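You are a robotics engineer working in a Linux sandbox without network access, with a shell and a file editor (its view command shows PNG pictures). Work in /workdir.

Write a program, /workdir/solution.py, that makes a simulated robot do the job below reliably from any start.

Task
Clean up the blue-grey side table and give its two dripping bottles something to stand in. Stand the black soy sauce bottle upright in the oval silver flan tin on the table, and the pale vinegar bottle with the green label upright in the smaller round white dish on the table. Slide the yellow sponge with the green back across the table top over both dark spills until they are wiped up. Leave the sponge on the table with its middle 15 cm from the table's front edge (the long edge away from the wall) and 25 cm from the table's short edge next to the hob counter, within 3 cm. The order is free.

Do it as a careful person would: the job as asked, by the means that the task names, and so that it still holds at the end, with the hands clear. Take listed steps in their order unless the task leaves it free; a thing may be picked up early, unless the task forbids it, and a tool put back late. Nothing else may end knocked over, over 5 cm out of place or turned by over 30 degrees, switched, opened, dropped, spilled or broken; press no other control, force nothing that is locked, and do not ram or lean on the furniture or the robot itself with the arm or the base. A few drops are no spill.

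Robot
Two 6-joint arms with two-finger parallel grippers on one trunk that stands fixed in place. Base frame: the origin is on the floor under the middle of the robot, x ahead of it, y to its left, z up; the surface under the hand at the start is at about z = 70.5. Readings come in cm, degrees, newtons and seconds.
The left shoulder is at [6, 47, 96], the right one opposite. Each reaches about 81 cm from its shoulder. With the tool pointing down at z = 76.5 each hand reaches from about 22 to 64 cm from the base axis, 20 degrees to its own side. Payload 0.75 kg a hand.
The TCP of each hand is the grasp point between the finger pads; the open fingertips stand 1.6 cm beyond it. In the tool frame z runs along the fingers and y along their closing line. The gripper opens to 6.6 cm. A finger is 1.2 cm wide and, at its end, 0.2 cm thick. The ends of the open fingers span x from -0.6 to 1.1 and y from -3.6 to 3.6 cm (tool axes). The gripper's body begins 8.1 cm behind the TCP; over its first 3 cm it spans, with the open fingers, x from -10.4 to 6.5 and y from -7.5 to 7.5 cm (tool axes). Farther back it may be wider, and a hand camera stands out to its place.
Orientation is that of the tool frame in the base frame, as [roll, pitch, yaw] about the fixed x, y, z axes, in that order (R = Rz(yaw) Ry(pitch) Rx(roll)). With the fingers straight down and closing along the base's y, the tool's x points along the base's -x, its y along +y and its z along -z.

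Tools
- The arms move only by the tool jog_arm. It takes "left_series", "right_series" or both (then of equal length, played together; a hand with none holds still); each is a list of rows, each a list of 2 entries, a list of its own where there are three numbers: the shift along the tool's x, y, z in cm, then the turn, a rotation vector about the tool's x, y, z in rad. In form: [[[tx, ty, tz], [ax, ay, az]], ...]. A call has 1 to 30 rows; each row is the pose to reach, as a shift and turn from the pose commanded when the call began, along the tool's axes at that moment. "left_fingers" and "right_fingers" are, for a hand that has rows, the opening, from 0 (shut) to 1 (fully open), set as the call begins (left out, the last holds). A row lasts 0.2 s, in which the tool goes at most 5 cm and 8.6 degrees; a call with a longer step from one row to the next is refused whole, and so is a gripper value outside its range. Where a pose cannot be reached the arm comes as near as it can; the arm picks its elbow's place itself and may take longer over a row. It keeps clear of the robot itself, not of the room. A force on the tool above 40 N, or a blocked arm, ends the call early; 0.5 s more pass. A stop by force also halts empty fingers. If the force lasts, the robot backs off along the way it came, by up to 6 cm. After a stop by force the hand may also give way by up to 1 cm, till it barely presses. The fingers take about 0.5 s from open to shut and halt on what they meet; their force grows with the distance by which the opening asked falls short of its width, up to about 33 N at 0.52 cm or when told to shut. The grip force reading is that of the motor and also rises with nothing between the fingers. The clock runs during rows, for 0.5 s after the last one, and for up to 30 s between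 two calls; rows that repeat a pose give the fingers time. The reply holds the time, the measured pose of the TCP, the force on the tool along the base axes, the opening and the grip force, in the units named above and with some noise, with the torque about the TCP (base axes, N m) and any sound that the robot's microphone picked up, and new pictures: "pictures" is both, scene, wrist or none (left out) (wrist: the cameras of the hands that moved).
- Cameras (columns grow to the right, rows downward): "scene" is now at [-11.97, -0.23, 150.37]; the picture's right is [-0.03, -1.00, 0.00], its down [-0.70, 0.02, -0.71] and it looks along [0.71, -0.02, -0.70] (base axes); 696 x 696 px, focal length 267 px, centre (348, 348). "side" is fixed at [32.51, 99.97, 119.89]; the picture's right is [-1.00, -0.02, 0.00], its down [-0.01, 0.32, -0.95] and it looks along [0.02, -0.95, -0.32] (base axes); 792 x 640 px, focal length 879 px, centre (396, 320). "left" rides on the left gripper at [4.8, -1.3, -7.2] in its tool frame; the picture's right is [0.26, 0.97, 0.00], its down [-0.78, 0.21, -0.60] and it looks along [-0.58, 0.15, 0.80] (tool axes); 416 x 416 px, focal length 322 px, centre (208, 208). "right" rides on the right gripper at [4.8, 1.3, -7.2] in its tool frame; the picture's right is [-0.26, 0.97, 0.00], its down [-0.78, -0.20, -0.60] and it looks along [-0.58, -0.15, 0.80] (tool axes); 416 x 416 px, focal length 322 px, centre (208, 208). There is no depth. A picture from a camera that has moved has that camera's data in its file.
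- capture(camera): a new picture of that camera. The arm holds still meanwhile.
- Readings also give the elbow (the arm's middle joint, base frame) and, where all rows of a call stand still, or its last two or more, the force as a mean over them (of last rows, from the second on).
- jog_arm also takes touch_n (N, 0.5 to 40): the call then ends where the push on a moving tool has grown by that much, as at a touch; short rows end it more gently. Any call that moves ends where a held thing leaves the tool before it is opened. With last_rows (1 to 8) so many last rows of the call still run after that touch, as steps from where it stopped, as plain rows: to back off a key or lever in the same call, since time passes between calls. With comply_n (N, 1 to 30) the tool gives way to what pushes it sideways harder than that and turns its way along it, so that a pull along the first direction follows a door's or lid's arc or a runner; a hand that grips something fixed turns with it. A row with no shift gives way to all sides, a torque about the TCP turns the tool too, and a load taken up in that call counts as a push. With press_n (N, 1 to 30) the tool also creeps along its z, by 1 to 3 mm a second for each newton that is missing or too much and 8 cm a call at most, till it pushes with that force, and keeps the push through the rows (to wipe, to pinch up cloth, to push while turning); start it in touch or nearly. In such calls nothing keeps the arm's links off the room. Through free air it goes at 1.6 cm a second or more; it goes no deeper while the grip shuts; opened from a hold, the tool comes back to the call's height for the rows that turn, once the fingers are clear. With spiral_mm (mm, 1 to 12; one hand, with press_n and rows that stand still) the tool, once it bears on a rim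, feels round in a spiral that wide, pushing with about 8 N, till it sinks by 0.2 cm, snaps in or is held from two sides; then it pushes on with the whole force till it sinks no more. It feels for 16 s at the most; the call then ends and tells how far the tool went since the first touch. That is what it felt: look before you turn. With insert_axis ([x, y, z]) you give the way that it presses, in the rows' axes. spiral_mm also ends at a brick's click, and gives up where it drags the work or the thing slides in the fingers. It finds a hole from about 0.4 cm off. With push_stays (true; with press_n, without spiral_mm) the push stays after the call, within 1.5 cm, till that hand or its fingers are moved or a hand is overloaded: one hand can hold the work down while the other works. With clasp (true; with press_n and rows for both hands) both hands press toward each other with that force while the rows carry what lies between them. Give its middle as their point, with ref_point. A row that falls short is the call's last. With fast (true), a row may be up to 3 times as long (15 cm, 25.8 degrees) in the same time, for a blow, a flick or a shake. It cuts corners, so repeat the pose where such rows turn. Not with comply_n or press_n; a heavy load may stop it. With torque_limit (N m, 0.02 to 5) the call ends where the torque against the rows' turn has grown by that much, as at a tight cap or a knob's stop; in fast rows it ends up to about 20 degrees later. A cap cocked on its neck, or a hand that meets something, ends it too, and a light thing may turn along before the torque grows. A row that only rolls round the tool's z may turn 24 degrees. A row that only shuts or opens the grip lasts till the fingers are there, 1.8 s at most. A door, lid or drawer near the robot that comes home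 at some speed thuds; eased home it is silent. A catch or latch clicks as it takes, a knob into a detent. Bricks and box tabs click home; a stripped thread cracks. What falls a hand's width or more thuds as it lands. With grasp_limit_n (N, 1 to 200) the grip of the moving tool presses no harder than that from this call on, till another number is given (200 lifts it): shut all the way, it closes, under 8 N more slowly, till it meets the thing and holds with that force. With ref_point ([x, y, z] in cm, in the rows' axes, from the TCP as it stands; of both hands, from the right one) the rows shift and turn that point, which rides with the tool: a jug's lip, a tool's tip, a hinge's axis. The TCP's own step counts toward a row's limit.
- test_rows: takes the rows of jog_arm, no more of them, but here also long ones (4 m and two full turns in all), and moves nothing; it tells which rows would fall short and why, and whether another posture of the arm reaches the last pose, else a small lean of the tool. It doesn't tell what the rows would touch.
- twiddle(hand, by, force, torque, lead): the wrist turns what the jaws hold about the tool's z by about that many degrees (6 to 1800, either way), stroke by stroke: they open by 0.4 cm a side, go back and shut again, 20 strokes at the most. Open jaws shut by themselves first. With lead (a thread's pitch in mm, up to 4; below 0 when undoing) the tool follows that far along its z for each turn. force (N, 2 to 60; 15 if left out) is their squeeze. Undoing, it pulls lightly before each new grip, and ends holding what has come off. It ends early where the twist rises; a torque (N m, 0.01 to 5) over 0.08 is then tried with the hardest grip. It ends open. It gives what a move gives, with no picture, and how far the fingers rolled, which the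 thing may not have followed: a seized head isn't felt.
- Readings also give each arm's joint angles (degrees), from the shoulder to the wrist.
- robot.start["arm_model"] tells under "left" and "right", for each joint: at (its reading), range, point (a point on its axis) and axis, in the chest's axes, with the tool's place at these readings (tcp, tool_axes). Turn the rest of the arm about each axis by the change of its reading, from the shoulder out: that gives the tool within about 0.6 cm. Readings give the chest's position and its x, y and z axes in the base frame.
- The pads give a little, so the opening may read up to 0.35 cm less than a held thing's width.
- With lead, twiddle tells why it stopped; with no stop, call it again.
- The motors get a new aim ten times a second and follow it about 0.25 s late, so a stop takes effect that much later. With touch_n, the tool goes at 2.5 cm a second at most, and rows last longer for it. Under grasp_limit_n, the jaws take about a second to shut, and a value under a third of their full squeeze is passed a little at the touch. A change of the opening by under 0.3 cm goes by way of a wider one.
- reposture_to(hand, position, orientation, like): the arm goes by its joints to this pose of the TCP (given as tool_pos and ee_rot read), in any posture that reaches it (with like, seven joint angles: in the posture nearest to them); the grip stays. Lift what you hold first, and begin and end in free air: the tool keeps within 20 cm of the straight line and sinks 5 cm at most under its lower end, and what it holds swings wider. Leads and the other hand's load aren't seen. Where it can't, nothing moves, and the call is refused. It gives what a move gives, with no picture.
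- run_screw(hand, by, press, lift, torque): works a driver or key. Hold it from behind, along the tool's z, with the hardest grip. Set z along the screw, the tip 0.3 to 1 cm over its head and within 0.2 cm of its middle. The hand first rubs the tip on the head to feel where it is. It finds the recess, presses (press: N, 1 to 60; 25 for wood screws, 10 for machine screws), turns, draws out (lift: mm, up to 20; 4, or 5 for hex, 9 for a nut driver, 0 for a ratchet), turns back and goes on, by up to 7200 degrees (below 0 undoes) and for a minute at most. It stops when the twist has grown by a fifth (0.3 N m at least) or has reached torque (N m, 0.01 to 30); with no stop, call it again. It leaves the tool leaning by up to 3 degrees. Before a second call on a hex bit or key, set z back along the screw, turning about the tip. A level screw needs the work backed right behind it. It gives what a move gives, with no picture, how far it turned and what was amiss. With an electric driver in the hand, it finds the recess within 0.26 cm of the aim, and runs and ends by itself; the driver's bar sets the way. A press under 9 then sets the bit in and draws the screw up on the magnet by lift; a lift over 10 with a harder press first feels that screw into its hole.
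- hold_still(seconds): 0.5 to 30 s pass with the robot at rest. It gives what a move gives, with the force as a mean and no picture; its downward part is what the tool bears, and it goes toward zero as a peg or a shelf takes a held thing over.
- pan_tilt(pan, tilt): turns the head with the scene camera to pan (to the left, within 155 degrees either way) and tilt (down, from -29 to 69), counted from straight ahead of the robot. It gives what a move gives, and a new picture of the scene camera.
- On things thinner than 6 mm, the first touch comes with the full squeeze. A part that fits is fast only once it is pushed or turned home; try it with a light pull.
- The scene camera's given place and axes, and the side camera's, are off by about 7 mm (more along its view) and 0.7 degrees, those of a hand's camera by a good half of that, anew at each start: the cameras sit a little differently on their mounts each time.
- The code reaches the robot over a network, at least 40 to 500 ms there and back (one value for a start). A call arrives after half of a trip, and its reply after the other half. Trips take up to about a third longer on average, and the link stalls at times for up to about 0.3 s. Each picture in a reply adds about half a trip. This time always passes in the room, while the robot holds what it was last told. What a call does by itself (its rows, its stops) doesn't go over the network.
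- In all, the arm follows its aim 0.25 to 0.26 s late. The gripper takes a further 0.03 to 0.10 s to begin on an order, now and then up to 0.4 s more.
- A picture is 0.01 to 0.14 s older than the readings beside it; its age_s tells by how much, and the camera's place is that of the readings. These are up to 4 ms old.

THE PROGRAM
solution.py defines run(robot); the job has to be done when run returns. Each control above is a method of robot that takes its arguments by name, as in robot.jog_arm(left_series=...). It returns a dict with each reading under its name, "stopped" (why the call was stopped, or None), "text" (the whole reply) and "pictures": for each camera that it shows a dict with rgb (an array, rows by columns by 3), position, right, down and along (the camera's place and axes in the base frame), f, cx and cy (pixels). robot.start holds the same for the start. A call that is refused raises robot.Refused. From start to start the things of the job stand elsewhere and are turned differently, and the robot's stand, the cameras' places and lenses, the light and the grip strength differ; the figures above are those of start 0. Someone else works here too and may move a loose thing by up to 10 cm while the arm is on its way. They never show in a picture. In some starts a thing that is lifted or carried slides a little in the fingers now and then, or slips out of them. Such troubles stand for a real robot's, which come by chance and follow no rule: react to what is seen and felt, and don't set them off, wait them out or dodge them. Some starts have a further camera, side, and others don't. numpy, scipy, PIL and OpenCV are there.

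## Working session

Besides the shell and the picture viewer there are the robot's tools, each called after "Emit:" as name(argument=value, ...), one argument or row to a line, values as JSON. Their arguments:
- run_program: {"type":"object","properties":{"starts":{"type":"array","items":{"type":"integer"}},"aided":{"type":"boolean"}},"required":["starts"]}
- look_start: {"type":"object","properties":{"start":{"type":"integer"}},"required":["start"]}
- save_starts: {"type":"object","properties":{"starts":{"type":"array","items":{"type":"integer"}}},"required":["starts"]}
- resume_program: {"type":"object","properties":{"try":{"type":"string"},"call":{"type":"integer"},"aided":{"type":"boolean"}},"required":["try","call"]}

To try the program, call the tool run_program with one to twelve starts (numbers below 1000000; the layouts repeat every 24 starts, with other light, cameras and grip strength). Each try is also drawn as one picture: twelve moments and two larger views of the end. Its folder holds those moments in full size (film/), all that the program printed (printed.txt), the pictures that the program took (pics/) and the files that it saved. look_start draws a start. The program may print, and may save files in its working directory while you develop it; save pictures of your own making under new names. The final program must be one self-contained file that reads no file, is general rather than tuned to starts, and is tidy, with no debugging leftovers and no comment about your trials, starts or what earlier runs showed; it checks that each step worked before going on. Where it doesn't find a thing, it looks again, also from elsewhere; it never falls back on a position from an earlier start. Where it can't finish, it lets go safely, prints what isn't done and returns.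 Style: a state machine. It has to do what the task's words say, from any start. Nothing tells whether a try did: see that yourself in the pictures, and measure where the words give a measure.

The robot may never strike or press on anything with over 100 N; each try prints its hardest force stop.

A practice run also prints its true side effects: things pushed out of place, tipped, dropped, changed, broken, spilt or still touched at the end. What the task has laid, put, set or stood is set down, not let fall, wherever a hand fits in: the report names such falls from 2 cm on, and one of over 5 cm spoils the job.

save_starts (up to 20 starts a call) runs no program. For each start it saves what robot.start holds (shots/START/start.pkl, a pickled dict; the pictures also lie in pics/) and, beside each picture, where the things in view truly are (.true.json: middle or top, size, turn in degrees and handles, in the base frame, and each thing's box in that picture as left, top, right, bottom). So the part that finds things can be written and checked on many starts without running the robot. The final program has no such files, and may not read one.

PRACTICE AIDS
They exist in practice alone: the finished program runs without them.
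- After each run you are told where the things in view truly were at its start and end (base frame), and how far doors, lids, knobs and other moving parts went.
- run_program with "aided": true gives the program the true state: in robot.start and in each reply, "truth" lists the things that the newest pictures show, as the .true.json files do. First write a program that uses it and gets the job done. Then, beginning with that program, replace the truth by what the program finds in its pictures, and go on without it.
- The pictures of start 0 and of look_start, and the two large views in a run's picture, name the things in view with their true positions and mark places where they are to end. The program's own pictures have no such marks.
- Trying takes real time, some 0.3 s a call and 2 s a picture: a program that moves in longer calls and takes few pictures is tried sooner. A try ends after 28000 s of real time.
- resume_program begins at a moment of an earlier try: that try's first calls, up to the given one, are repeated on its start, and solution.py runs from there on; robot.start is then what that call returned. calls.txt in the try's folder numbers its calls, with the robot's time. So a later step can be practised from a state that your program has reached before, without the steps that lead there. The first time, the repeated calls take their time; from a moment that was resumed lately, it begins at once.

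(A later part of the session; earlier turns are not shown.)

```bash
cd /workdir; cat parts/30_table.py; cat parts/50_hand.py
```

```text
# ---------------------------------------------------------------- what is on the table

CELL, STAIN_CELL = 0.5, 0.25
SPILL_COUNT = 2


def top_down_grid(pose, half_x, half_y, cell=CELL):
    xs, ys = np.meshgrid(np.arange(-half_x, half_x + 0.01, cell), np.arange(-half_y, half_y + 0.01, cell), indexing="ij")
    return pose.world(np.stack([xs, ys, 0 * xs], -1))


def overhead(view, image, grid):
    return sample(image.astype(np.float32), view.project(grid))


def locate_table(view, hidden):
    """The pose of the table's top, x toward the wall, or None."""
    light = view.tones["light"]
    plain = (light > 0.6) & (light < 1.7) & (np.abs(view.tones["warm"]) < 0.2 * light)
    guesses = []
    for yaw in range(-24, 25, 4):
        grid = top_down_grid(Pose(np.array([60.0, 0.0, TABLE_Z]), turn(yaw * UP)), 65, 95, 1.0)
        top = overhead(view, plain, grid) * view.inside(view.project(grid))
        kernel = np.pad(np.ones((int(TABLE_DEPTH) + 1, int(TABLE_LENGTH) - 1), np.float32), 4, constant_values=-1)
        kernel[8:-8, 8:-8] = kernel[:8] = 0
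        score = cv2.filter2D(top, -1, kernel, borderType=cv2.BORDER_CONSTANT)
        guesses.append((score.max(), Pose(grid[np.unravel_index(score.argmax(), score.shape)], turn(yaw * UP))))
    hidden = hidden | grow(view.colour("green"), 3)
    fits = []
    for _, pose in sorted(guesses, key=lambda guess: -guess[0])[:3]:
        sliding = freedom([5, 5, 0], [0, 0, 5])
        camera_play = freedom([0, 0, 0.6], [0.5, 0.5, 0], view.camera.pos - pose.pos)
        pose = fit_outline(view, table_outline, pose, sliding, 0, (9, 7), hidden, 5).pose
        fits.append(fit_outline(view, table_outline, pose, np.vstack([sliding, camera_play]), 0, (6, 4, 2, 2), hidden))
    fit = best_fit(fits)
    if fit.seen < 0.5 or fit.support < 0.5:
        return None
    mark = view.on_level(view.project(fit.pose.world(MARK)), TABLE_Z)
    return Pose(mark, turn(fit.pose.yaw * UP)) @ Pose(-MARK)


def bodies_of(name, pose):
    """A thing as convex bodies, each given by its points."""
    def round_body(*rings):
        return pose.world(np.vstack([ellipse(radius, radius, z, 16) for radius, z in rings]))

    if name in VESSEL_OF:
        shoulder = 15.2 if name == "soy" else 12.7
        return [round_body((BOTTLE_RADIUS, 0), (BOTTLE_RADIUS, shoulder), (1.3, shoulder + 3.3)),
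                round_body((CAP_RADIUS, shoulder), (CAP_RADIUS, BOTTLE_HEIGHT))]
    if name == "spare bottle":
        return [round_body((SPARE_BOTTLE_RADIUS, 0), (SPARE_BOTTLE_RADIUS, 11), (1.5, SPARE_BOTTLE_HEIGHT))]
    if name in VESSELS:
        a, b, height, _ = VESSELS[name]
        return [pose.world(np.vstack([ellipse(a + 0.2, b + 0.2, height, 24), ellipse(a - 0.5, b - 0.5, 0, 24)]))]
    if name == "sponge":
        return [pose.world(box(SPONGE_LENGTH / 2, SPONGE_WIDTH / 2, [0, SPONGE_HEIGHT]))]
    return [pose.world(box(CADDY_DEPTH / 2 + 1, CADDY_LENGTH / 2 + 1, [0, CADDY_HEIGHT]))]


def posts_of(name, pose):
    """A thing as upright cylinders: rows of x, y, top and radius."""
    if name in VESSEL_OF:
        posts = [(0, 0, 5, BOTTLE_RADIUS), (0, 0, 17, BOTTLE_RADIUS), (0, 0, BOTTLE_HEIGHT, CAP_RADIUS + 0.2)]
    elif name == "spare bottle":
        posts = [(0, 0, 14, SPARE_BOTTLE_RADIUS), (0, 0, SPARE_BOTTLE_HEIGHT, 2.0)]
    elif name in VESSELS:
        a, b, height, _ = VESSELS[name]
        posts = [(x, 0, height, b + 0.1) for x in {b - a, 0, a - b}]
    elif name == "sponge":
        posts = [(x, y, SPONGE_HEIGHT, 1.8) for x in (-3, 0, 3) for y in (-1.5, 1.5)]
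    else:
        posts = [(x, y, CADDY_HEIGHT, 3.2) for x in (-2.5, 2.5) for y in np.linspace(-8.5, 8.5, 5)]
    posts = np.array(posts, float)
    return np.column_stack([pose.world(posts[:, :3]), posts[:, 3]])


def top_looks(colour, view, name, pose, hidden):
    """Whether what shows of a flat thing's top has mostly this colour."""
    body = bodies_of(name, pose)[0]
    top = view.cover(body[body[:, 2] > body[:, 2].mean()]) & ~hidden
    return top.any() and view.colour(colour)[top].mean() > 0.55


def stains(view, table, hidden):
    """Patches that are darker and browner than the table around them; shadows are bluer."""
    grid = top_down_grid(table, TABLE_DEPTH / 2 - 1, TABLE_LENGTH / 2 - 2, STAIN_CELL)
    rgb = overhead(view, view.rgb, grid)
    around = cv2.medianBlur(np.uint8(np.clip(rgb * 100, 0, 255)), 61) / 100
    red, _, blue = np.moveaxis(rgb / np.maximum(around, 0.75), -1, 0)
    stained = (blue < 0.65) & (red > 1.1 * blue + 0.02)
    stained &= (overhead(view, hidden, grid) == 0) & view.inside(view.project(grid))
    return [grid[cells[:, 1], cells[:, 0]] for cells in blobs(stained, 8)]


def film_contrast(view, spill):
    """How much the colour still changes across the border that a spill had."""
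    middle, ways = spill.mean(0), ellipse(1, 1, 0, 36)
    border = middle + ways * np.max((spill - middle) @ ways.T, 0)[:, None]
    inner, outer = (sum(sample(view.rgb, view.project(border + side * step * ways)) for step in (0.7, 1.0, 1.3))
                    for side in (-1, 1))
    return np.abs(np.median(inner / np.maximum(outer, 1e-3), 0) - 1).max()


class Table:
    """The table and the latest knowledge of what stands on it."""

    def __init__(self, pose):
        self.pose, self.mark = pose, pose.world(MARK)
        self.grid = top_down_grid(pose, TABLE_DEPTH / 2, TABLE_LENGTH / 2)
        self.things = {}
        self.rim_seen = dict.fromkeys(VESSELS, 0.0)
        self.spills, self.wiped = [], []

    def imagine(self, name, point):
        """The same table with one thing moved."""
        table = copy(self)
        table.things = {**self.things, name: Pose(point)}
        return table

    def inset(self, points):
        """How far points lie inside the table's edges."""
        return np.min([TABLE_DEPTH / 2, TABLE_LENGTH / 2] - np.abs(self.pose.local(points)[..., :2]), -1)

    def posts(self, *without):
        posts = [posts_of(name, pose) for name, pose in self.things.items() if name not in without]
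        return np.vstack(posts + [np.empty((0, 4))])

    def clearance(self, balls, *without):
        """The least gap between the balls and the things on the table or the robot's deck."""
        posts = self.posts(*without)
        across = np.column_stack([norm(balls[:, None, :2] - posts[:, :2]) - posts[:, 3], balls[:, 0] - DECK_FRONT])
        above = balls[:, 2:3] - np.append(posts[:, 2], DECK_TOP)
        return np.min(np.hypot(np.maximum(across, 0), np.maximum(above, 0)) - balls[:, 3:])

    def spots(self, near, spacing):
        points = top_down_grid(self.pose, TABLE_DEPTH / 2 - 7, TABLE_LENGTH / 2 - 10, spacing).reshape(-1, 3)
        return points[np.argsort(sum(norm(points - point) for point in near))]

    def free_spots(self, name, near, spacing=3):
        """Places where a thing can be put down, the nearest first."""
        return [spot for spot in self.spots([near], spacing) if self.clearance(np.append(spot, 0)[None], name) > 7]

    def covered(self, view, *names):
        bodies = [body for name in names if name in self.things for body in bodies_of(name, self.things[name])]
        return grow(view.cover(*bodies), 2)

    def screened(self, view, name, point):
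        """The pixels covered by the other bottles that stand nearer to the camera than a point."""
        def distance(place):
            return norm((place - view.camera.pos)[:2])

        bottles = {*VESSEL_OF, "spare bottle"} & self.things.keys() - {name}
        return self.covered(view, *(other for other in bottles if distance(self.things[other].pos) < distance(point) - 2))

    def holds(self, vessel, bottle):
        if vessel not in self.things or bottle not in self.things:
            return False
        foot = self.things[vessel].local(self.things[bottle].pos)
        return bool(norm(foot[:2] / (np.array(VESSELS[vessel][:2]) - BOTTLE_RADIUS + 1.2)) < 1)

    def placed(self, bottle):
        return self.holds(VESSEL_OF[bottle], bottle) and lean_of(self.things[bottle].rot[:, 2]) < 5.5

    def sponge_at_mark(self):
        return "sponge" in self.things and norm(self.things["sponge"].pos - self.mark) < 1.7

    def spills_wiped(self):
        return len(self.wiped) == SPILL_COUNT

    def jobs(self):
        """The things that still have to be handled."""
        sponge = [] if self.spills_wiped() and self.sponge_at_mark() else ["sponge"]
        return sponge + [bottle for bottle in VESSEL_OF if not self.placed(bottle)]

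    def missing(self):
        names = [name for name in (*VESSEL_OF, *VESSELS, "sponge") if name not in self.things]
        return names + ["spill"] * (SPILL_COUNT - len(self.spills) - len(self.wiped))

    def survey(self, view, hidden, held=None):
        """Bring everything up to date but the held thing; `hidden` masks the robot."""
        self.find_clutter(view)
        hidden = hidden | self.covered(view, held)
        for name in VESSEL_OF:
            if name != held:
                self.find_bottle(view, name, hidden)
        hidden = hidden | self.covered(view, *VESSEL_OF, "spare bottle")
        if held != "sponge":
            self.find_sponge(view, hidden)
        hidden = hidden | self.covered(view, "sponge")
        self.find_vessels(view, hidden, held)
        if "spill" in self.missing():
            self.find_spills(view, hidden | self.covered(view, *VESSELS, "caddy"))

    def record(self, name, fit, view, outline, hidden):
        """Take a good fit; without one, keep the last place only while it is out of sight."""
        out_of_sight = name in self.things and trace(view, outline, self.things[name], hidden)[1] < 0.6
        if fit.support > 0.65 and fit.seen > (0.6 if out_of_sight else 0.3):
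            self.things[name] = fit.pose
        elif not out_of_sight:
            self.things.pop(name, None)

    def find_clutter(self, view):
        for pixels in blobs(view.colour("yellow"), 15):
            cap = view.on_level(pixels.mean(0), TABLE_Z + SPARE_BOTTLE_HEIGHT - 0.8)
            label = view.project(at_height(cap, TABLE_Z) + np.linspace(1, 8, 12)[:, None] * UP)
            if self.inset(cap) > 0 and np.sum(sample(view.tones["cool"], label) > 0.5) >= 3:
                self.things["spare bottle"] = Pose(at_height(cap, TABLE_Z))
        for pixels in blobs(view.colour("green"), 800)[:1]:
            lowest = [(column, pixels[pixels[:, 0] == column, 1].max()) for column in np.unique(pixels[:, 0])]
            x, y, _ = self.pose.local(view.on_level(lowest, TABLE_Z)).T
            ends = np.percentile(y[x < np.median(x) + 1.5], [0, 100])
            if ends[1] - ends[0] > 0.75 * CADDY_LENGTH or "caddy" not in self.things:
                self.things["caddy"] = self.pose @ Pose(np.array([np.median(x) + CADDY_DEPTH / 2, ends.mean(), 0]))

    def bottle_guesses(self, view):
        """A bottle under each red cap: on the table, or with its foot in a vessel close by."""
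        for pixels in blobs(view.colour("red"), 15)[:6]:
            cap = view.on_level(pixels.mean(0), TABLE_Z + CAP_LEVEL)
            if self.inset(cap) > -2:
                yield Pose(at_height(cap, TABLE_Z))
            for name in VESSELS.keys() & self.things.keys():
                axis = unit(cap - self.things[name].pos)
                if lean_of(axis) < 25:
                    yield Pose(self.things[name].pos, tilted_to(axis))

    def seat_at(self, point):
        return sum(VESSELS[name].seat for name in VESSELS.keys() & self.things.keys()
                   if norm((point - self.things[name].pos)[:2]) < 4.5)

    def find_bottle(self, view, name, hidden):
        fits = []
        for guess in [*self.bottle_guesses(view), *filter(None, [self.things.get(name)])]:
            seat = self.seat_at(guess.pos)
            pose = Pose(at_height(guess.pos, TABLE_Z + seat), guess.rot)
            mask = hidden | self.screened(view, name, pose.pos)
            moves = freedom([2, 2, 0], [4, 4, 0] if seat else [1, 1, 0], CAP_LEVEL * UP)
            pose = fit_outline(view, partial(capped_bottle_outline, name), pose, moves, 0, (6, 4, 2, 2), mask).pose
            body = fit_outline(view, partial(bottle_outline, name), pose, freedom([0.05] * 3), 0, (2,), mask)
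            fits.append(body._replace(pose=pose))
        if name in self.things:
            hidden = hidden | self.screened(view, name, self.things[name].pos)
        self.record(name, best_fit(fits), view, partial(bottle_outline, name), hidden)

    def placements(self, view, outline, hidden, yaws):
        """The likeliest poses on the table of a thing whose outline lies at one height."""
        edges = outline(100 * UP)
        points = np.vstack([edge.points for edge in edges])
        inward = np.vstack([unit(np.cross(UP, np.gradient(edge.points, axis=0))) for edge in edges])
        inward *= -np.sign(np.sum(inward * points, 1))[:, None]
        grid = self.grid + points[0, 2] * UP
        valid = (overhead(view, hidden, grid) == 0) * view.inside(view.project(grid))
        slope = np.stack(np.gradient(overhead(view, view.tones[edges[0].tone], grid)), -1)
        slope /= np.hypot(norm(slope), edges[0].contrast / 2)[..., None]
        evidence = np.pad(np.insert(slope, 2, -0.5, -1) * valid[..., None], ((16, 16), (16, 16), (0, 0)))
        scores = np.zeros((len(yaws), *valid.shape))
        for score, yaw in zip(scores, yaws):
            cells = np.round(points @ turn(-yaw * UP) / CELL).astype(int) + 16
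            for (i, j, _), normal in zip(cells, inward @ turn(-yaw * UP)):
                score += evidence[i:i + len(score), j:j + len(score[0])] @ (normal + UP) / len(points)
        poses = []
        while scores.max() > 0.02 and len(poses) < 4:
            k, i, j = np.unravel_index(scores.argmax(), scores.shape)
            poses.append(Pose(self.grid[i, j], self.pose.rot @ turn(yaws[k] * UP)))
            scores[:, norm(self.grid - self.grid[i, j]) < 5] = 0
        return poses

    def find_sponge(self, view, hidden):
        guesses = self.placements(view, sponge_outline, hidden, range(0, 180, 10))
        moves = freedom([1, 1, 0], [0, 0, 10])
        fit = best_fit(fit_outline(view, sponge_outline, pose, moves, hidden=hidden)
                       for pose in guesses if top_looks("green", view, "sponge", pose, hidden))
        self.record("sponge", fit, view, sponge_outline, hidden)

    def vessel_options(self, view, name, hidden, held):
        """The places where a vessel may be, each with a score; the fit is None for 'nowhere'."""
        outline = partial(vessel_outline, name)
        moves = freedom([1, 1, 0], [0, 0, 10 * (name == "tin")])
        standing = [bottle for bottle in VESSEL_OF if bottle != held and bottle in self.things]
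        options = [(0.0, None)]
        guesses = self.placements(view, outline, hidden, range(0, 180, 15) if name == "tin" else [0])
        if name in self.things:
            guesses.append(self.things[name])
            seen = trace(view, outline, self.things[name], hidden)[1]
            if seen < 0.25 or any(self.holds(name, bottle) for bottle in standing):
                options.append((0.01, Fit(self.things[name], 0.0, 0.0)))
        for guess in guesses:
            fit = fit_outline(view, outline, guess, moves, hidden=hidden)
            empty = all(norm((fit.pose.pos - self.things[bottle].pos)[:2]) > 5.8 for bottle in standing)
            if empty and fit.support > 0.7 and fit.seen > 0.2 and top_looks("beige", view, name, fit.pose, hidden):
                options.append((fit.seen * (fit.support - 0.6) + 0.05 * self.unmoved(name, fit.pose), fit))
        return options

    def unmoved(self, name, pose):
        return name in self.things and norm(pose.pos - self.things[name].pos) < 0.5

    def find_vessels(self, view, hidden, held):
        pairs = product(*(self.vessel_options(view, name, hidden, held) for name in VESSELS))
        apart = [(a + b, (tin, dish)) for (a, tin), (b, dish) in pairs
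                 if tin is None or dish is None or norm(tin.pose.pos - dish.pose.pos) > 6.5]
        for name, fit in zip(VESSELS, max(apart, key=lambda pair: pair[0])[1]):
            if fit is None:
                self.things.pop(name, None)
            elif fit.seen >= self.rim_seen[name] or not self.unmoved(name, fit.pose):
                self.things[name], self.rim_seen[name] = fit.pose, fit.seen

    def find_spills(self, view, hidden):
        for patch in stains(view, self.pose, hidden):
            known = any(norm(patch.mean(0) - spill.mean(0)) < 5 for spill in self.spills + self.wiped)
            if "spill" in self.missing() and not known and len(patch) * STAIN_CELL ** 2 > 14:
                self.spills.append(patch)

    def inspect_spills(self, view, hidden):
        """Count as wiped each spill whose place is in sight and shows neither stain nor film."""
        hidden = hidden | self.covered(view, *self.things)
        patches, spills, self.spills = stains(view, self.pose, grow(hidden, 3)), self.spills, []
        for spill in spills:
            left = [patch for patch in patches if norm(patch[:, None] - spill[::4]).min() < 1]
            out_of_sight = sample(hidden.astype(np.float32), view.project(spill)).mean() > 0.5
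            if left or out_of_sight or film_contrast(view, spill) > 0.04:
                self.spills.append(np.vstack([spill, *left]))
            else:
                self.wiped.append(spill)


class HandCamera:
    """A hand's camera. The open fingers in its picture show how it sits on the hand."""

    def __init__(self, robot, arm):
        self.robot, self.arm = robot, arm
        picture = robot.start["pictures"][arm.name]
        self.white = View(picture).white
        self.given_mount = arm.reading.inverse() @ View.given_camera(picture)
        self.mount, self.support = self.given_mount, 0.65
        self.calibrate(picture)

    def calibrate(self, picture):
        view, moves = View(picture, self.given_mount, self.white), freedom([0.3] * 3, [0.3] * 3)
        guesses = [Pose(depth * self.given_mount.rot[:, 2]) for depth in (-0.7, 0, 0.7)]
        fit = best_fit(fit_outline(view, finger_outline, pose, moves, 35, (10, 6, 3, 2), slack=2) for pose in guesses)
        if fit.support > self.support:
            self.mount, self.support = fit.pose.inverse() @ self.given_mount, fit.support

    def look(self, shrink=1):
        """A new view, and the mask of the fingers in it."""
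        picture = self.robot.capture(camera=self.arm.name)["pictures"][self.arm.name]
        self.arm.reading = View.given_camera(picture) @ self.given_mount.inverse()
        if self.support < 0.85 and self.arm.width > FULL_OPENING - 0.1:
            self.calibrate(picture)
        picture = {"rgb": cv2.resize(picture["rgb"], None, None, 1 / shrink, 1 / shrink, cv2.INTER_AREA),
                   **{key: picture[key] / shrink for key in ("f", "cx", "cy")}}
        view = View(picture, self.arm.pose @ self.mount, self.white)
        finger = np.vstack([box(0.7, 0.25, [1.75]) + [0.5, 0.15, 0], box(2.2, 1.9, [-4.5]) + [0.5, 1.8, 0]])
        fingers = [self.arm.pose.world((finger + [0, self.arm.width / 2, 0]) * [1, side, 1]) for side in (-1, 1)]
        return view, grow(view.cover(*fingers), 4 // shrink)

    def sight(self, view, hidden, outline, known, guesses, yaw_play):
        """Learn where the hand truly is from a thing whose place the scene camera has given."""
        moves = freedom([1.5, 1.5, 0.25], [3, 3, yaw_play], self.arm.pose.pos - known.pos)
        fit = best_fit(fit_outline(view, outline, pose, moves, 0, (20, 12, 7, 4, 3), hidden, 3) for pose in guesses)
        if fit.support < 0.6 or fit.seen < 0.5:
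            raise Setback("the hand's camera does not show the thing where it was")
        if norm(fit.pose.pos - known.pos) > 3.8 or norm(turn_vector(fit.pose.rot @ known.rot.T)) > 15:
            raise Setback("the thing is no longer where it was")
        self.arm.pose = known @ fit.pose.inverse() @ self.arm.pose

    def sight_cap(self, bottle):
        view, hidden = self.look()
        cap = bottle @ Pose(CAP_LEVEL * UP)
        guesses = [Pose(view.camera.pos + view.rays(pixels.mean(0)) * view.focal * (CAP_AREA / len(pixels)) ** 0.5, cap.rot)
                   for pixels in blobs(view.colour("red"), 500)]
        guesses = sorted(guesses, key=lambda pose: norm(pose.pos - cap.pos))[:1]
        self.sight(view, hidden, partial(cap_outline, 0), cap, guesses, 0)

    def sight_sponge(self, sponge):
        view, hidden = self.look()
        grid = top_down_grid(sponge, 10, 8.5) + SPONGE_HEIGHT * UP
        green = (overhead(view, view.colour("green"), grid) > 0.5) & view.inside(view.project(grid))
        guesses = [Pose(at_height(grid[cells[:, 1], cells[:, 0]].mean(0), TABLE_Z), sponge.rot) for cells in blobs(green, 60)]
        self.sight(view, hidden, sponge_outline, sponge, guesses, 5)

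    def held_cap(self, expected):
        """Where the held cap is in the tool frame."""
        view, hidden = self.look()
        fit = fit_outline(view, partial(cap_outline, 0), self.arm.pose @ expected, freedom([0.5] * 3, [4, 4, 0]),
                          45, (16, 10, 6, 3), hidden, 3)
        if fit.support < 0.5 or fit.seen < 0.25:
            raise Setback("the hand's camera does not show the cap between the fingers")
        return self.arm.pose.local(fit.pose.pos)
```

```bash
cd /workdir; cat dev/common.py dev/spy.py dev/t18.py dev/t9.py dev/v1.py; nproc; free -g
```

```text
import json,pickle,glob,sys
from sol import *
from mont import mont,load
np.set_printoptions(precision=2,suppress=True,linewidth=170)
NAMES={'soy sauce bottle':'soy','cane vinegar bottle':'vinegar','flan mould':'tin','dipping dish':'dish','sponge':'sponge','side table top':'table'}
def tpose(o):
    if 'top' in o: return Pose(np.array(o['top']))
    if 'corners' in o:
        c=np.array(o['corners'])[:,:2];e=max([c[1]-c[0],c[2]-c[1]],key=norm);yaw=heading(e)
    else: yaw=o.get('yaw',0)
    return Pose(at_height(o['centre'],70.5),turn(UP*yaw))
def truth(i):
    T={}
    for f in glob.glob(f'/workdir/shots/{i}/pics/*.true.json'):
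        for o in json.load(open(f))['things']:
            if o['name'] in NAMES: T[NAMES[o['name']]]=tpose(o)
    return T
OUT={'soy':partial(capped_bottle_outline,'soy'),'vinegar':partial(capped_bottle_outline,'vinegar'),'tin':partial(vessel_outline,'tin'),'dish':partial(vessel_outline,'dish'),'sponge':sponge_outline,'table':table_outline}
def world_outline(T,eye):
    return [Edge(e.tone,e.contrast,p.world(e.points),p.world(e.inner)) for n,p in T.items() for e in OUT[n](p.local(eye))]
def draw(view,items,k=3,crop=None,gain=90):
    im=cv2.resize(np.clip(view.rgb*gain,0,255).astype(np.uint8),None,fx=k,fy=k,interpolation=cv2.INTER_CUBIC)
    for o,p in items:
        for e in o(p.local(view.camera.pos)):
            for u,v in (view.project(p.world(e.points))+.5)*k:
                if abs(u)<1e4 and abs(v)<1e4: cv2.circle(im,(int(u),int(v)),1,(255,0,255),-1)
    if crop is not None:
        (u,v),a,b=((view.project(crop[0]))*k).astype(int),int(crop[1]*k),int(crop[2]*k)
        im=im[max(0,v-b):v+b,max(0,u-a):u+a]
    return im
def true_view(pic,T,search=6,rot=1,cam=None,hidden=None,reaches=(4,3,2,2),slack=1,shift=.7):
    v=View(pic,cam);c=Pose(v.camera.pos)
    Tl={n:c.inverse()@p for n,p in T.items()}
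    f=fit_outline(v,partial(world_outline,Tl),c,freedom([shift]*3,[rot]*3),search,reaches,hidden,slack)
    old=v.camera;v.camera=c@f.pose.inverse()@v.camera
    return v,f,v.camera.pos-old.pos,turn_vector(v.camera.rot@old.rot.T)
def tool(s,h): return Pose(np.array(s[h+'_tool_pos']),Rotation.from_euler('xyz',s[h+'_ee_rot'],degrees=True).as_matrix())
def mount_of(s,h):
    pic=s['pictures'][h];v=View(pic);t=tool(s,h)
    f=fit_outline(v,finger_outline,t,freedom([.3]*3,[.3]*3),35,(10,6,3,2),slack=2)
    return f.pose.inverse()@v.camera,f
def fmask(v,tp):
    return v.cover(*[tp.world(np.array([[-.2,3.25,1.75],[1.2,3.25,1.75],[1.2,3.7,1.75],[-1.2,3.25,-4.5],[2.4,3.25,-4.5],[2.4,7,-4.5],[-1.2,7,-4.5]])*[1,s,1]) for s in(-1,1)])
def draw_table(v,tb,k=3,r=(220,95)):
    im=draw(v,[(OUT[n],p) for n,p in tb.things.items() if n in OUT]+[(table_outline,tb.pose)],k)
    for sp in tb.spills:
        for u,w in (v.project(sp[::3])+.5)*k: cv2.circle(im,(int(u),int(w)),0,(0,255,255),-1)
    for n in('caddy','spare bottle'):
        if n in tb.things:
            for u,w in (v.project(bodies_of(n,tb.things[n])[0])+.5)*k: cv2.circle(im,(int(u),int(w)),1,(255,255,0),-1)
    u,w=((v.project(tb.mark)+.5)*k).astype(int);cv2.drawMarker(im,(int(u),int(w)),(255,255,255),0,8)
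    u,w=(v.project(tb.pose.pos-[6,0,0])*k).astype(int);return im[max(0,w-int(r[1]*k)):w+int(r[1]*k),max(0,u-int(r[0]*k)):u+int(r[0]*k)]
import types
def arms_of(s,r=None):
    A=[Arm(types.SimpleNamespace(start=s),h) for h in HANDS]
    if r is not None:
        for a in A: a.read(r)
    return A
def cases():
    C=[Pose(*c) for c in pickle.load(open('/workdir/dev/tv.pkl','rb'))]
    for i in range(20):
        s=load(i);pic=s['pictures']['scene'];v=View(pic)
        yield i,s,truth(i),pic,View(pic,C[i]),grow(robot_mask(v,arms_of(s))&v.colour('black'),2)

import pickle as _pickle
np.set_printoptions(precision=2,suppress=True,linewidth=170)
class Spy:
    def __init__(s,robot):
        s._r=robot;s.start=robot.start;s.Refused=robot.Refused;s.log=[('start',{},robot.start)];s.T={};s.last=robot.start;s.upd(robot.start)
    def upd(s,r):
        t=r.get('truth') or []
        if t: s.now=t
        for o in t: s.T[o['name']]=o
    def __getattr__(s,name):
        def call(**k):
            r=getattr(s._r,name)(**k);s.log.append((name,k,r));s.upd(r)
            if 'time_s' in r: s.last=r
            return r
        return call
    def save(s): _pickle.dump(s.log,open('log.pkl','wb'))
from common import *
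import sol
ims=[];orig=sol.fit_outline;F=[]
def spy(view,outline,*a,**k):
    f=orig(view,outline,*a,**k);F.append((view,outline,f));return f
sol.fit_outline=spy
for path,h in(('002_start0','right'),('003_start12','left')):
  L=pickle.load(open(f'../runs/{path}/log.pkl','rb'));s=L[0][2];R=types.SimpleNamespace(start=s);a=Arm(R,h);c=HandCamera(R,a);print(c.support,c.mount.pos-c.given_mount.pos);TT={};tb=None
  for i,(n,k,r) in enumerate(L):
    if 'time_s' in r: a.read(r);last=r
    for o in r.get('truth') or []: TT[NAMES.get(o['name'])]=o
    if h=='left' and i and 'scene' in (r.get('pictures') or {}):
        v=View(r['pictures']['scene']);hid=robot_mask(v,arms_of(s,last))
        if tb is None: tb=Table(locate_table(v,hid));tb.survey(v,hid);print({n:p.pos for n,p in tb.things.items()},tb.mark,[len(x)/16 for x in tb.spills])
        print(i,'film',[round(film_contrast(v,x),3) for x in tb.spills],[len(x)/16 for x in stains(v,tb.pose,grow(hid|tb.covered(v,*tb.things),3))])
    if h not in (r.get('pictures') or {}) or i==0: continue
    R.capture=lambda camera:r;a.error=Pose(np.zeros(3));F.clear()
    try:
        if h=='left':
            if i>25: continue
            c.sight_sponge(tpose(TT['sponge']).shifted([1,-1,0]))
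        else:
            o=TT['soy' if i<43 else 'vinegar'];b=Pose(np.array(o['centre'])-11*UP)
            if a.width>3: c.sight_cap(b.shifted([1,-1,0]))
            else: print('held',c.held_cap(Pose(np.array([.1,0,-.8]),a.pose.rot.T)),a.pose.local(b.world(CAP_LEVEL*UP)),np.degrees(F[-1][2].pose.rot[:2,2]))
    except Setback as e: print(e)
    if F: v,o,f=F[-1];print(i,'seen %.2f sup %.2f'%f[1:],a.error.pos,turn_vector(a.error.rot));ims.append(draw(v,[(o,f.pose)],1))
mont(ims,5,'/workdir/v/a.png',.75)
from common import *
import time
ims=[]
for i,s,T,pic,tv,hid in cases():
    t0=time.time();v=View(pic);r=locate_table(v,hid)
    if r is None: print(i,'no table');continue
    tb=Table(r);t1=time.time()
    tb.survey(v,hid)
    def err(p,q,z): return (p-v.on_level(tv.project(q+UP*z),70.5+z))[:2].round(1)
    print(i,'%.1f %.1f'%(t1-t0,time.time()-t1),'mark',err(tb.mark,T['table'].pos+MARK,0),*[f"{n[:3]}{'*' if n in tb.well_seen else ''} {err(tb.things[n].pos,T[n].pos,10 if n in VESSEL_OF else 3)}"+(' %.0f'%wrap(tb.things[n].yaw-T[n].yaw,180) if n in('tin','sponge') else '') if n in tb.things else n+' NONE' for n in('soy','vinegar','tin','dish','sponge')],[len(x)//16 for x in tb.spills],*[tb.pose.local(tb.things[n].pos)[:2].round() for n in('caddy','spare bottle') if n in tb.things])
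    if str(i) in sys.argv[1:]: ims.append(draw_table(v,tb,2))
if ims: mont(ims,2,'/workdir/v/a.png')
from common import *
L=pickle.load(open(sys.argv[1]+'/log.pkl','rb'));cam=sys.argv[2];ims=[]
for i,(n,a,r) in enumerate(L):
    p=(r.get('pictures') or {}).get(cam)
    if p is None or (len(sys.argv)>5 and str(i) not in sys.argv[5].split(',')): continue
    im=p['rgb'].copy()
    if cam=='scene':
        u,v=View(p).project(np.array([48,0,72.])).astype(int);im=cv2.resize(im[v-90:v+80,u-160:u+160],None,fx=2,fy=2,interpolation=cv2.INTER_CUBIC)
    im=np.uint8(255*(im/255)**.7)
    cv2.putText(im,str(i),(5,22),0,.8,(255,255,0),2);ims.append(im)
mont(ims,int(sys.argv[3]),'/workdir/v/%s.png'%cam,float(sys.argv[4]))
2
               total        used        free      shared  buff/cache   available
Mem:               3           0           3           0           0           3
Swap:              0           0           0
```

```bash
cd /workdir; cat dev/exp2.py; echo ------; cat dev/exp3.py; ls runs/*; cat runs/002_start0/calls.txt | head -80
```

```text
def tsponge(R):
    o=R.T['sponge'];c=np.array(o['corners'])[:,:2];e=max([c[1]-c[0],c[2]-c[1]],key=norm)
    return Pose(at_height(o['centre'],70.5),turn(UP*heading(e)))
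def run(robot):
    R=Spy(robot)
    try: go(R)
    finally: R.save()
def go(R):
    L,Rt=Arm(R,'left'),Arm(R,'right')
    def mv(a,*p,tag='',**k):
        try: a.move(*p,**k)
        except Setback as e: print(e)
        print(len(R.log)-1,tag,'t',R.last['time_s'],'at',a.pose.pos,'err',a.pose.pos-p[-1].pos,turn_vector(a.pose.rot@p[-1].rot.T),'F',R.last[a.name+'_force'],'w',a.width,R.last[a.name+'_grip_force'])
    def show(cam):
        R.capture(camera=cam);print(len(R.log)-1,cam,[{k:v for k,v in o.items() if k not in('box','corners')} for o in R.now if 'spon' in o['name'] or 'spill' in o['name'] or 'area' in str(o)],tsponge(R).yaw)
    park=Pose(np.array([30,38,108.]),hand_rotation(-20))
    mv(L,park);mv(Rt,Pose(np.array([30,-38,108.]),hand_rotation(20)))
    r=R.reposture_to(hand='left',position=park.pos.tolist(),orientation=Rotation.from_matrix(park.rot).as_euler('xyz',degrees=True).tolist(),like=R.last['left_joint angles']);print(r['text'][:400]);L.read(r);L.command=park
    show('scene');print(R.now)
    S=tsponge(R)
    if norm((S.pos-L.shoulder)[:2])>55:
        az=L.bearing(S.pos);rot=hand_rotation(az,55);out=turn(az*UP)[:,0]
        top=Pose(S.pos+UP*3.2-rot@[1.05,0,1.6],rot)
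        L.grip(.35)
        mv(L,Pose(at_height(top.pos-8*out,100),rot),top.shifted(UP*6-2*out));mv(L,top.shifted(UP*1.0),pace=1);show('left')
        mv(L,top.shifted(-UP*.5),pace=.4,free=False,tag='press');mv(L,top.shifted(-UP*1.),pace=.4,free=False,tag='press');show('side')
        d=norm((S.pos-L.shoulder)[:2])-51
        mv(L,Pose(top.pos-UP*1.-d*out,rot),pace=1,free=False,tag='drag');show('side')
        mv(L,L.pose.shifted(UP*8));show('left')
        S=tsponge(R)
    if norm((S.pos-L.shoulder)[:2])>57:
        az=L.bearing(S.pos);rot=hand_rotation(az,45);out=turn(az*UP)[:,0]
        top=Pose(S.pos+UP*1.0+out*6-rot@[1.05,0,1.6],rot);L.grip(.8)
        mv(L,top.shifted(UP*4));mv(L,top,pace=.5,free=False);show('side')
        mv(L,top.shifted(-18*out),pace=1,free=False,tag='hook');show('side');mv(L,L.pose.shifted(UP*8));show('scene')
        S=tsponge(R)
    L.grip(1)
    yaw=L.bearing(S.pos)+wrap(S.yaw-L.bearing(S.pos),180);rot=hand_rotation(yaw)
    G=Pose(S.pos+UP*2.5-rot@[.5,0,0],rot)
    mv(L,Pose(at_height(G.pos,max(L.pose.pos[2],84)),rot),G@Pose(np.array([2.5,0,-9.])));show('left')
    mv(L,G@Pose(np.array([1,0,-5.])),pace=1);show('left')
    side=np.sign(rot[:,1]@(L.shoulder-G.pos))
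    tip=np.array([.5,side*3.35,1.6]);lean=rot@turn([side*17,0,0])
    def at(gap,z,r): return Pose(S.pos+rot[:,1]*side*(3+gap)+UP*z-r@tip,r)
    mv(L,at(1,4.5,lean),at(1,1.8,lean),pace=.8);mv(L,at(-.7,1.8,lean),pace=.5,tag='nudge');show('left')
    mv(L,at(-.45,1.8,rot),at(-.4,.9,rot),pace=.5,tag='straddle');show('left')
    L.grip(0,grasp_limit_n=15);print(R.last['text'][:300]);show('left');show('side')
    g=L.pose;mv(L,g.shifted(UP*2.5),pace=.7,tag='lift');show('left')
    c=np.array(R.T['side table top']['top']);rot=hand_rotation(0)
    def P(x,y,d): return Pose(np.array([c[0]+x+.5,c[1]+y,g.pos[2]-d]),rot)
    mv(L,P(-23,31,-2.5),pace=2);mv(L,P(-23,31,-.5),pace=.5)
    mv(L,P(-23,31,.3),pace=.3,free=False);mv(L,P(-23,19,.3),pace=1.2,free=False,tag='lane .3')
    mv(L,P(-23,19,-2),P(-15,38,-2));show('scene')
    mv(L,P(-24,17,-2),P(-24,17,-.5),pace=2);mv(L,P(-24,17,.9),pace=.3,free=False);mv(L,P(-24,13.5,.9),pace=1.2,free=False,tag='lane .9');show('side')
    mv(L,P(-23,31,.9),pace=1.2,free=False,tag='lane .9');show('left');mv(L,P(-23,31,-2),P(-15,38,-2));show('scene')
    mv(L,P(-23,29,-2),P(-23,29,-.5),pace=2)
    for x in(-25,-21,-23):
        mv(L,P(x,29,.6),P(x,21,.6),pace=1.2,free=False,tag='lane .6');mv(L,P(x,29,.6),pace=1.2,free=False,tag='lane .6')
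    mv(L,P(-23,29,-2),P(-16,30,-2),P(-16,30,-.5),pace=1);show('left');mv(L,P(-16,30,.2),pace=.3,free=False)
    L.grip(1);mv(L,L.pose.shifted(UP*4),pace=.6);mv(L,Pose(at_height(L.pose.pos,100),rot),park);show('scene')
    print(L.droop,L.friction)
------
def run(robot):
    R=Spy(robot)
    try: go(R)
    finally: R.save()
def go(R):
    def show(cam):
        R.capture(camera=cam);print(len(R.log)-1,cam,R.last['left_tool_pos'],R.last['left_width'],R.last['left_grip_force'],R.T['sponge'])
    still=[[[0,0,0],[0,0,0]]]
    show('side')
    show('left')
    for i in range(3):
        R.jog_arm(left_series=[[[0,0,-.5*k],[0,0,0]] for k in(1,2,3)]);show('left');show('side')
runs/002_start0:
calls.txt
film
film.png
log.pkl
pics
printed.txt
solution.py

runs/003_start12:
calls.txt
film
film.png
log.pkl
pics
printed.txt
solution.py

runs/004_start12:
calls.txt
film
film.png
log.pkl
pics
printed.txt
solution.py
1 2.9 s jog_arm
2 5.8 s jog_arm
3 6.2 s capture
4 6.7 s test_rows
5 9.6 s jog_arm
6 11.3 s jog_arm
7 12.6 s jog_arm
8 13.9 s jog_arm
9 16.7 s jog_arm
10 18.0 s jog_arm
11 18.6 s capture
12 21.0 s jog_arm
13 21.6 s capture
14 23.8 s jog_arm
15 26.9 s jog_arm
16 27.3 s capture
17 30.3 s jog_arm
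18 34.8 s jog_arm
19 37.4 s jog_arm
20 39.0 s jog_arm
21 40.5 s jog_arm
22 41.0 s capture
23 41.6 s capture
24 43.4 s jog_arm
25 43.8 s capture
26 45.7 s jog_arm
27 46.0 s capture
28 47.9 s jog_arm
29 48.2 s capture
30 50.1 s jog_arm
31 50.5 s capture
32 52.3 s jog_arm
33 52.7 s capture
34 54.5 s jog_arm
35 54.9 s capture
36 56.7 s jog_arm
37 57.1 s capture
38 57.6 s capture
39 59.9 s jog_arm
40 62.8 s jog_arm
41 64.6 s jog_arm
42 65.0 s capture
43 65.5 s capture
44 66.1 s test_rows
45 68.8 s jog_arm
46 70.7 s jog_arm
47 71.9 s jog_arm
48 73.4 s jog_arm
49 76.2 s jog_arm
50 77.5 s jog_arm
51 78.1 s capture
52 80.5 s jog_arm
53 81.1 s capture
54 83.1 s jog_arm
55 86.2 s jog_arm
56 86.5 s capture
57 88.7 s jog_arm
58 92.8 s jog_arm
59 95.2 s jog_arm
60 96.9 s jog_arm
61 98.4 s jog_arm
62 98.9 s capture
63 99.5 s capture
64 101.3 s jog_arm
65 101.7 s capture
66 103.6 s jog_arm
67 103.9 s capture
68 105.8 s jog_arm
69 106.2 s capture
70 108.0 s jog_arm
71 108.4 s capture
72 110.2 s jog_arm
73 110.6 s capture
74 112.5 s jog_arm
75 112.8 s capture
76 114.7 s jog_arm
77 115.0 s capture
78 115.6 s capture
79 117.9 s jog_arm
80 120.9 s jog_arm
```

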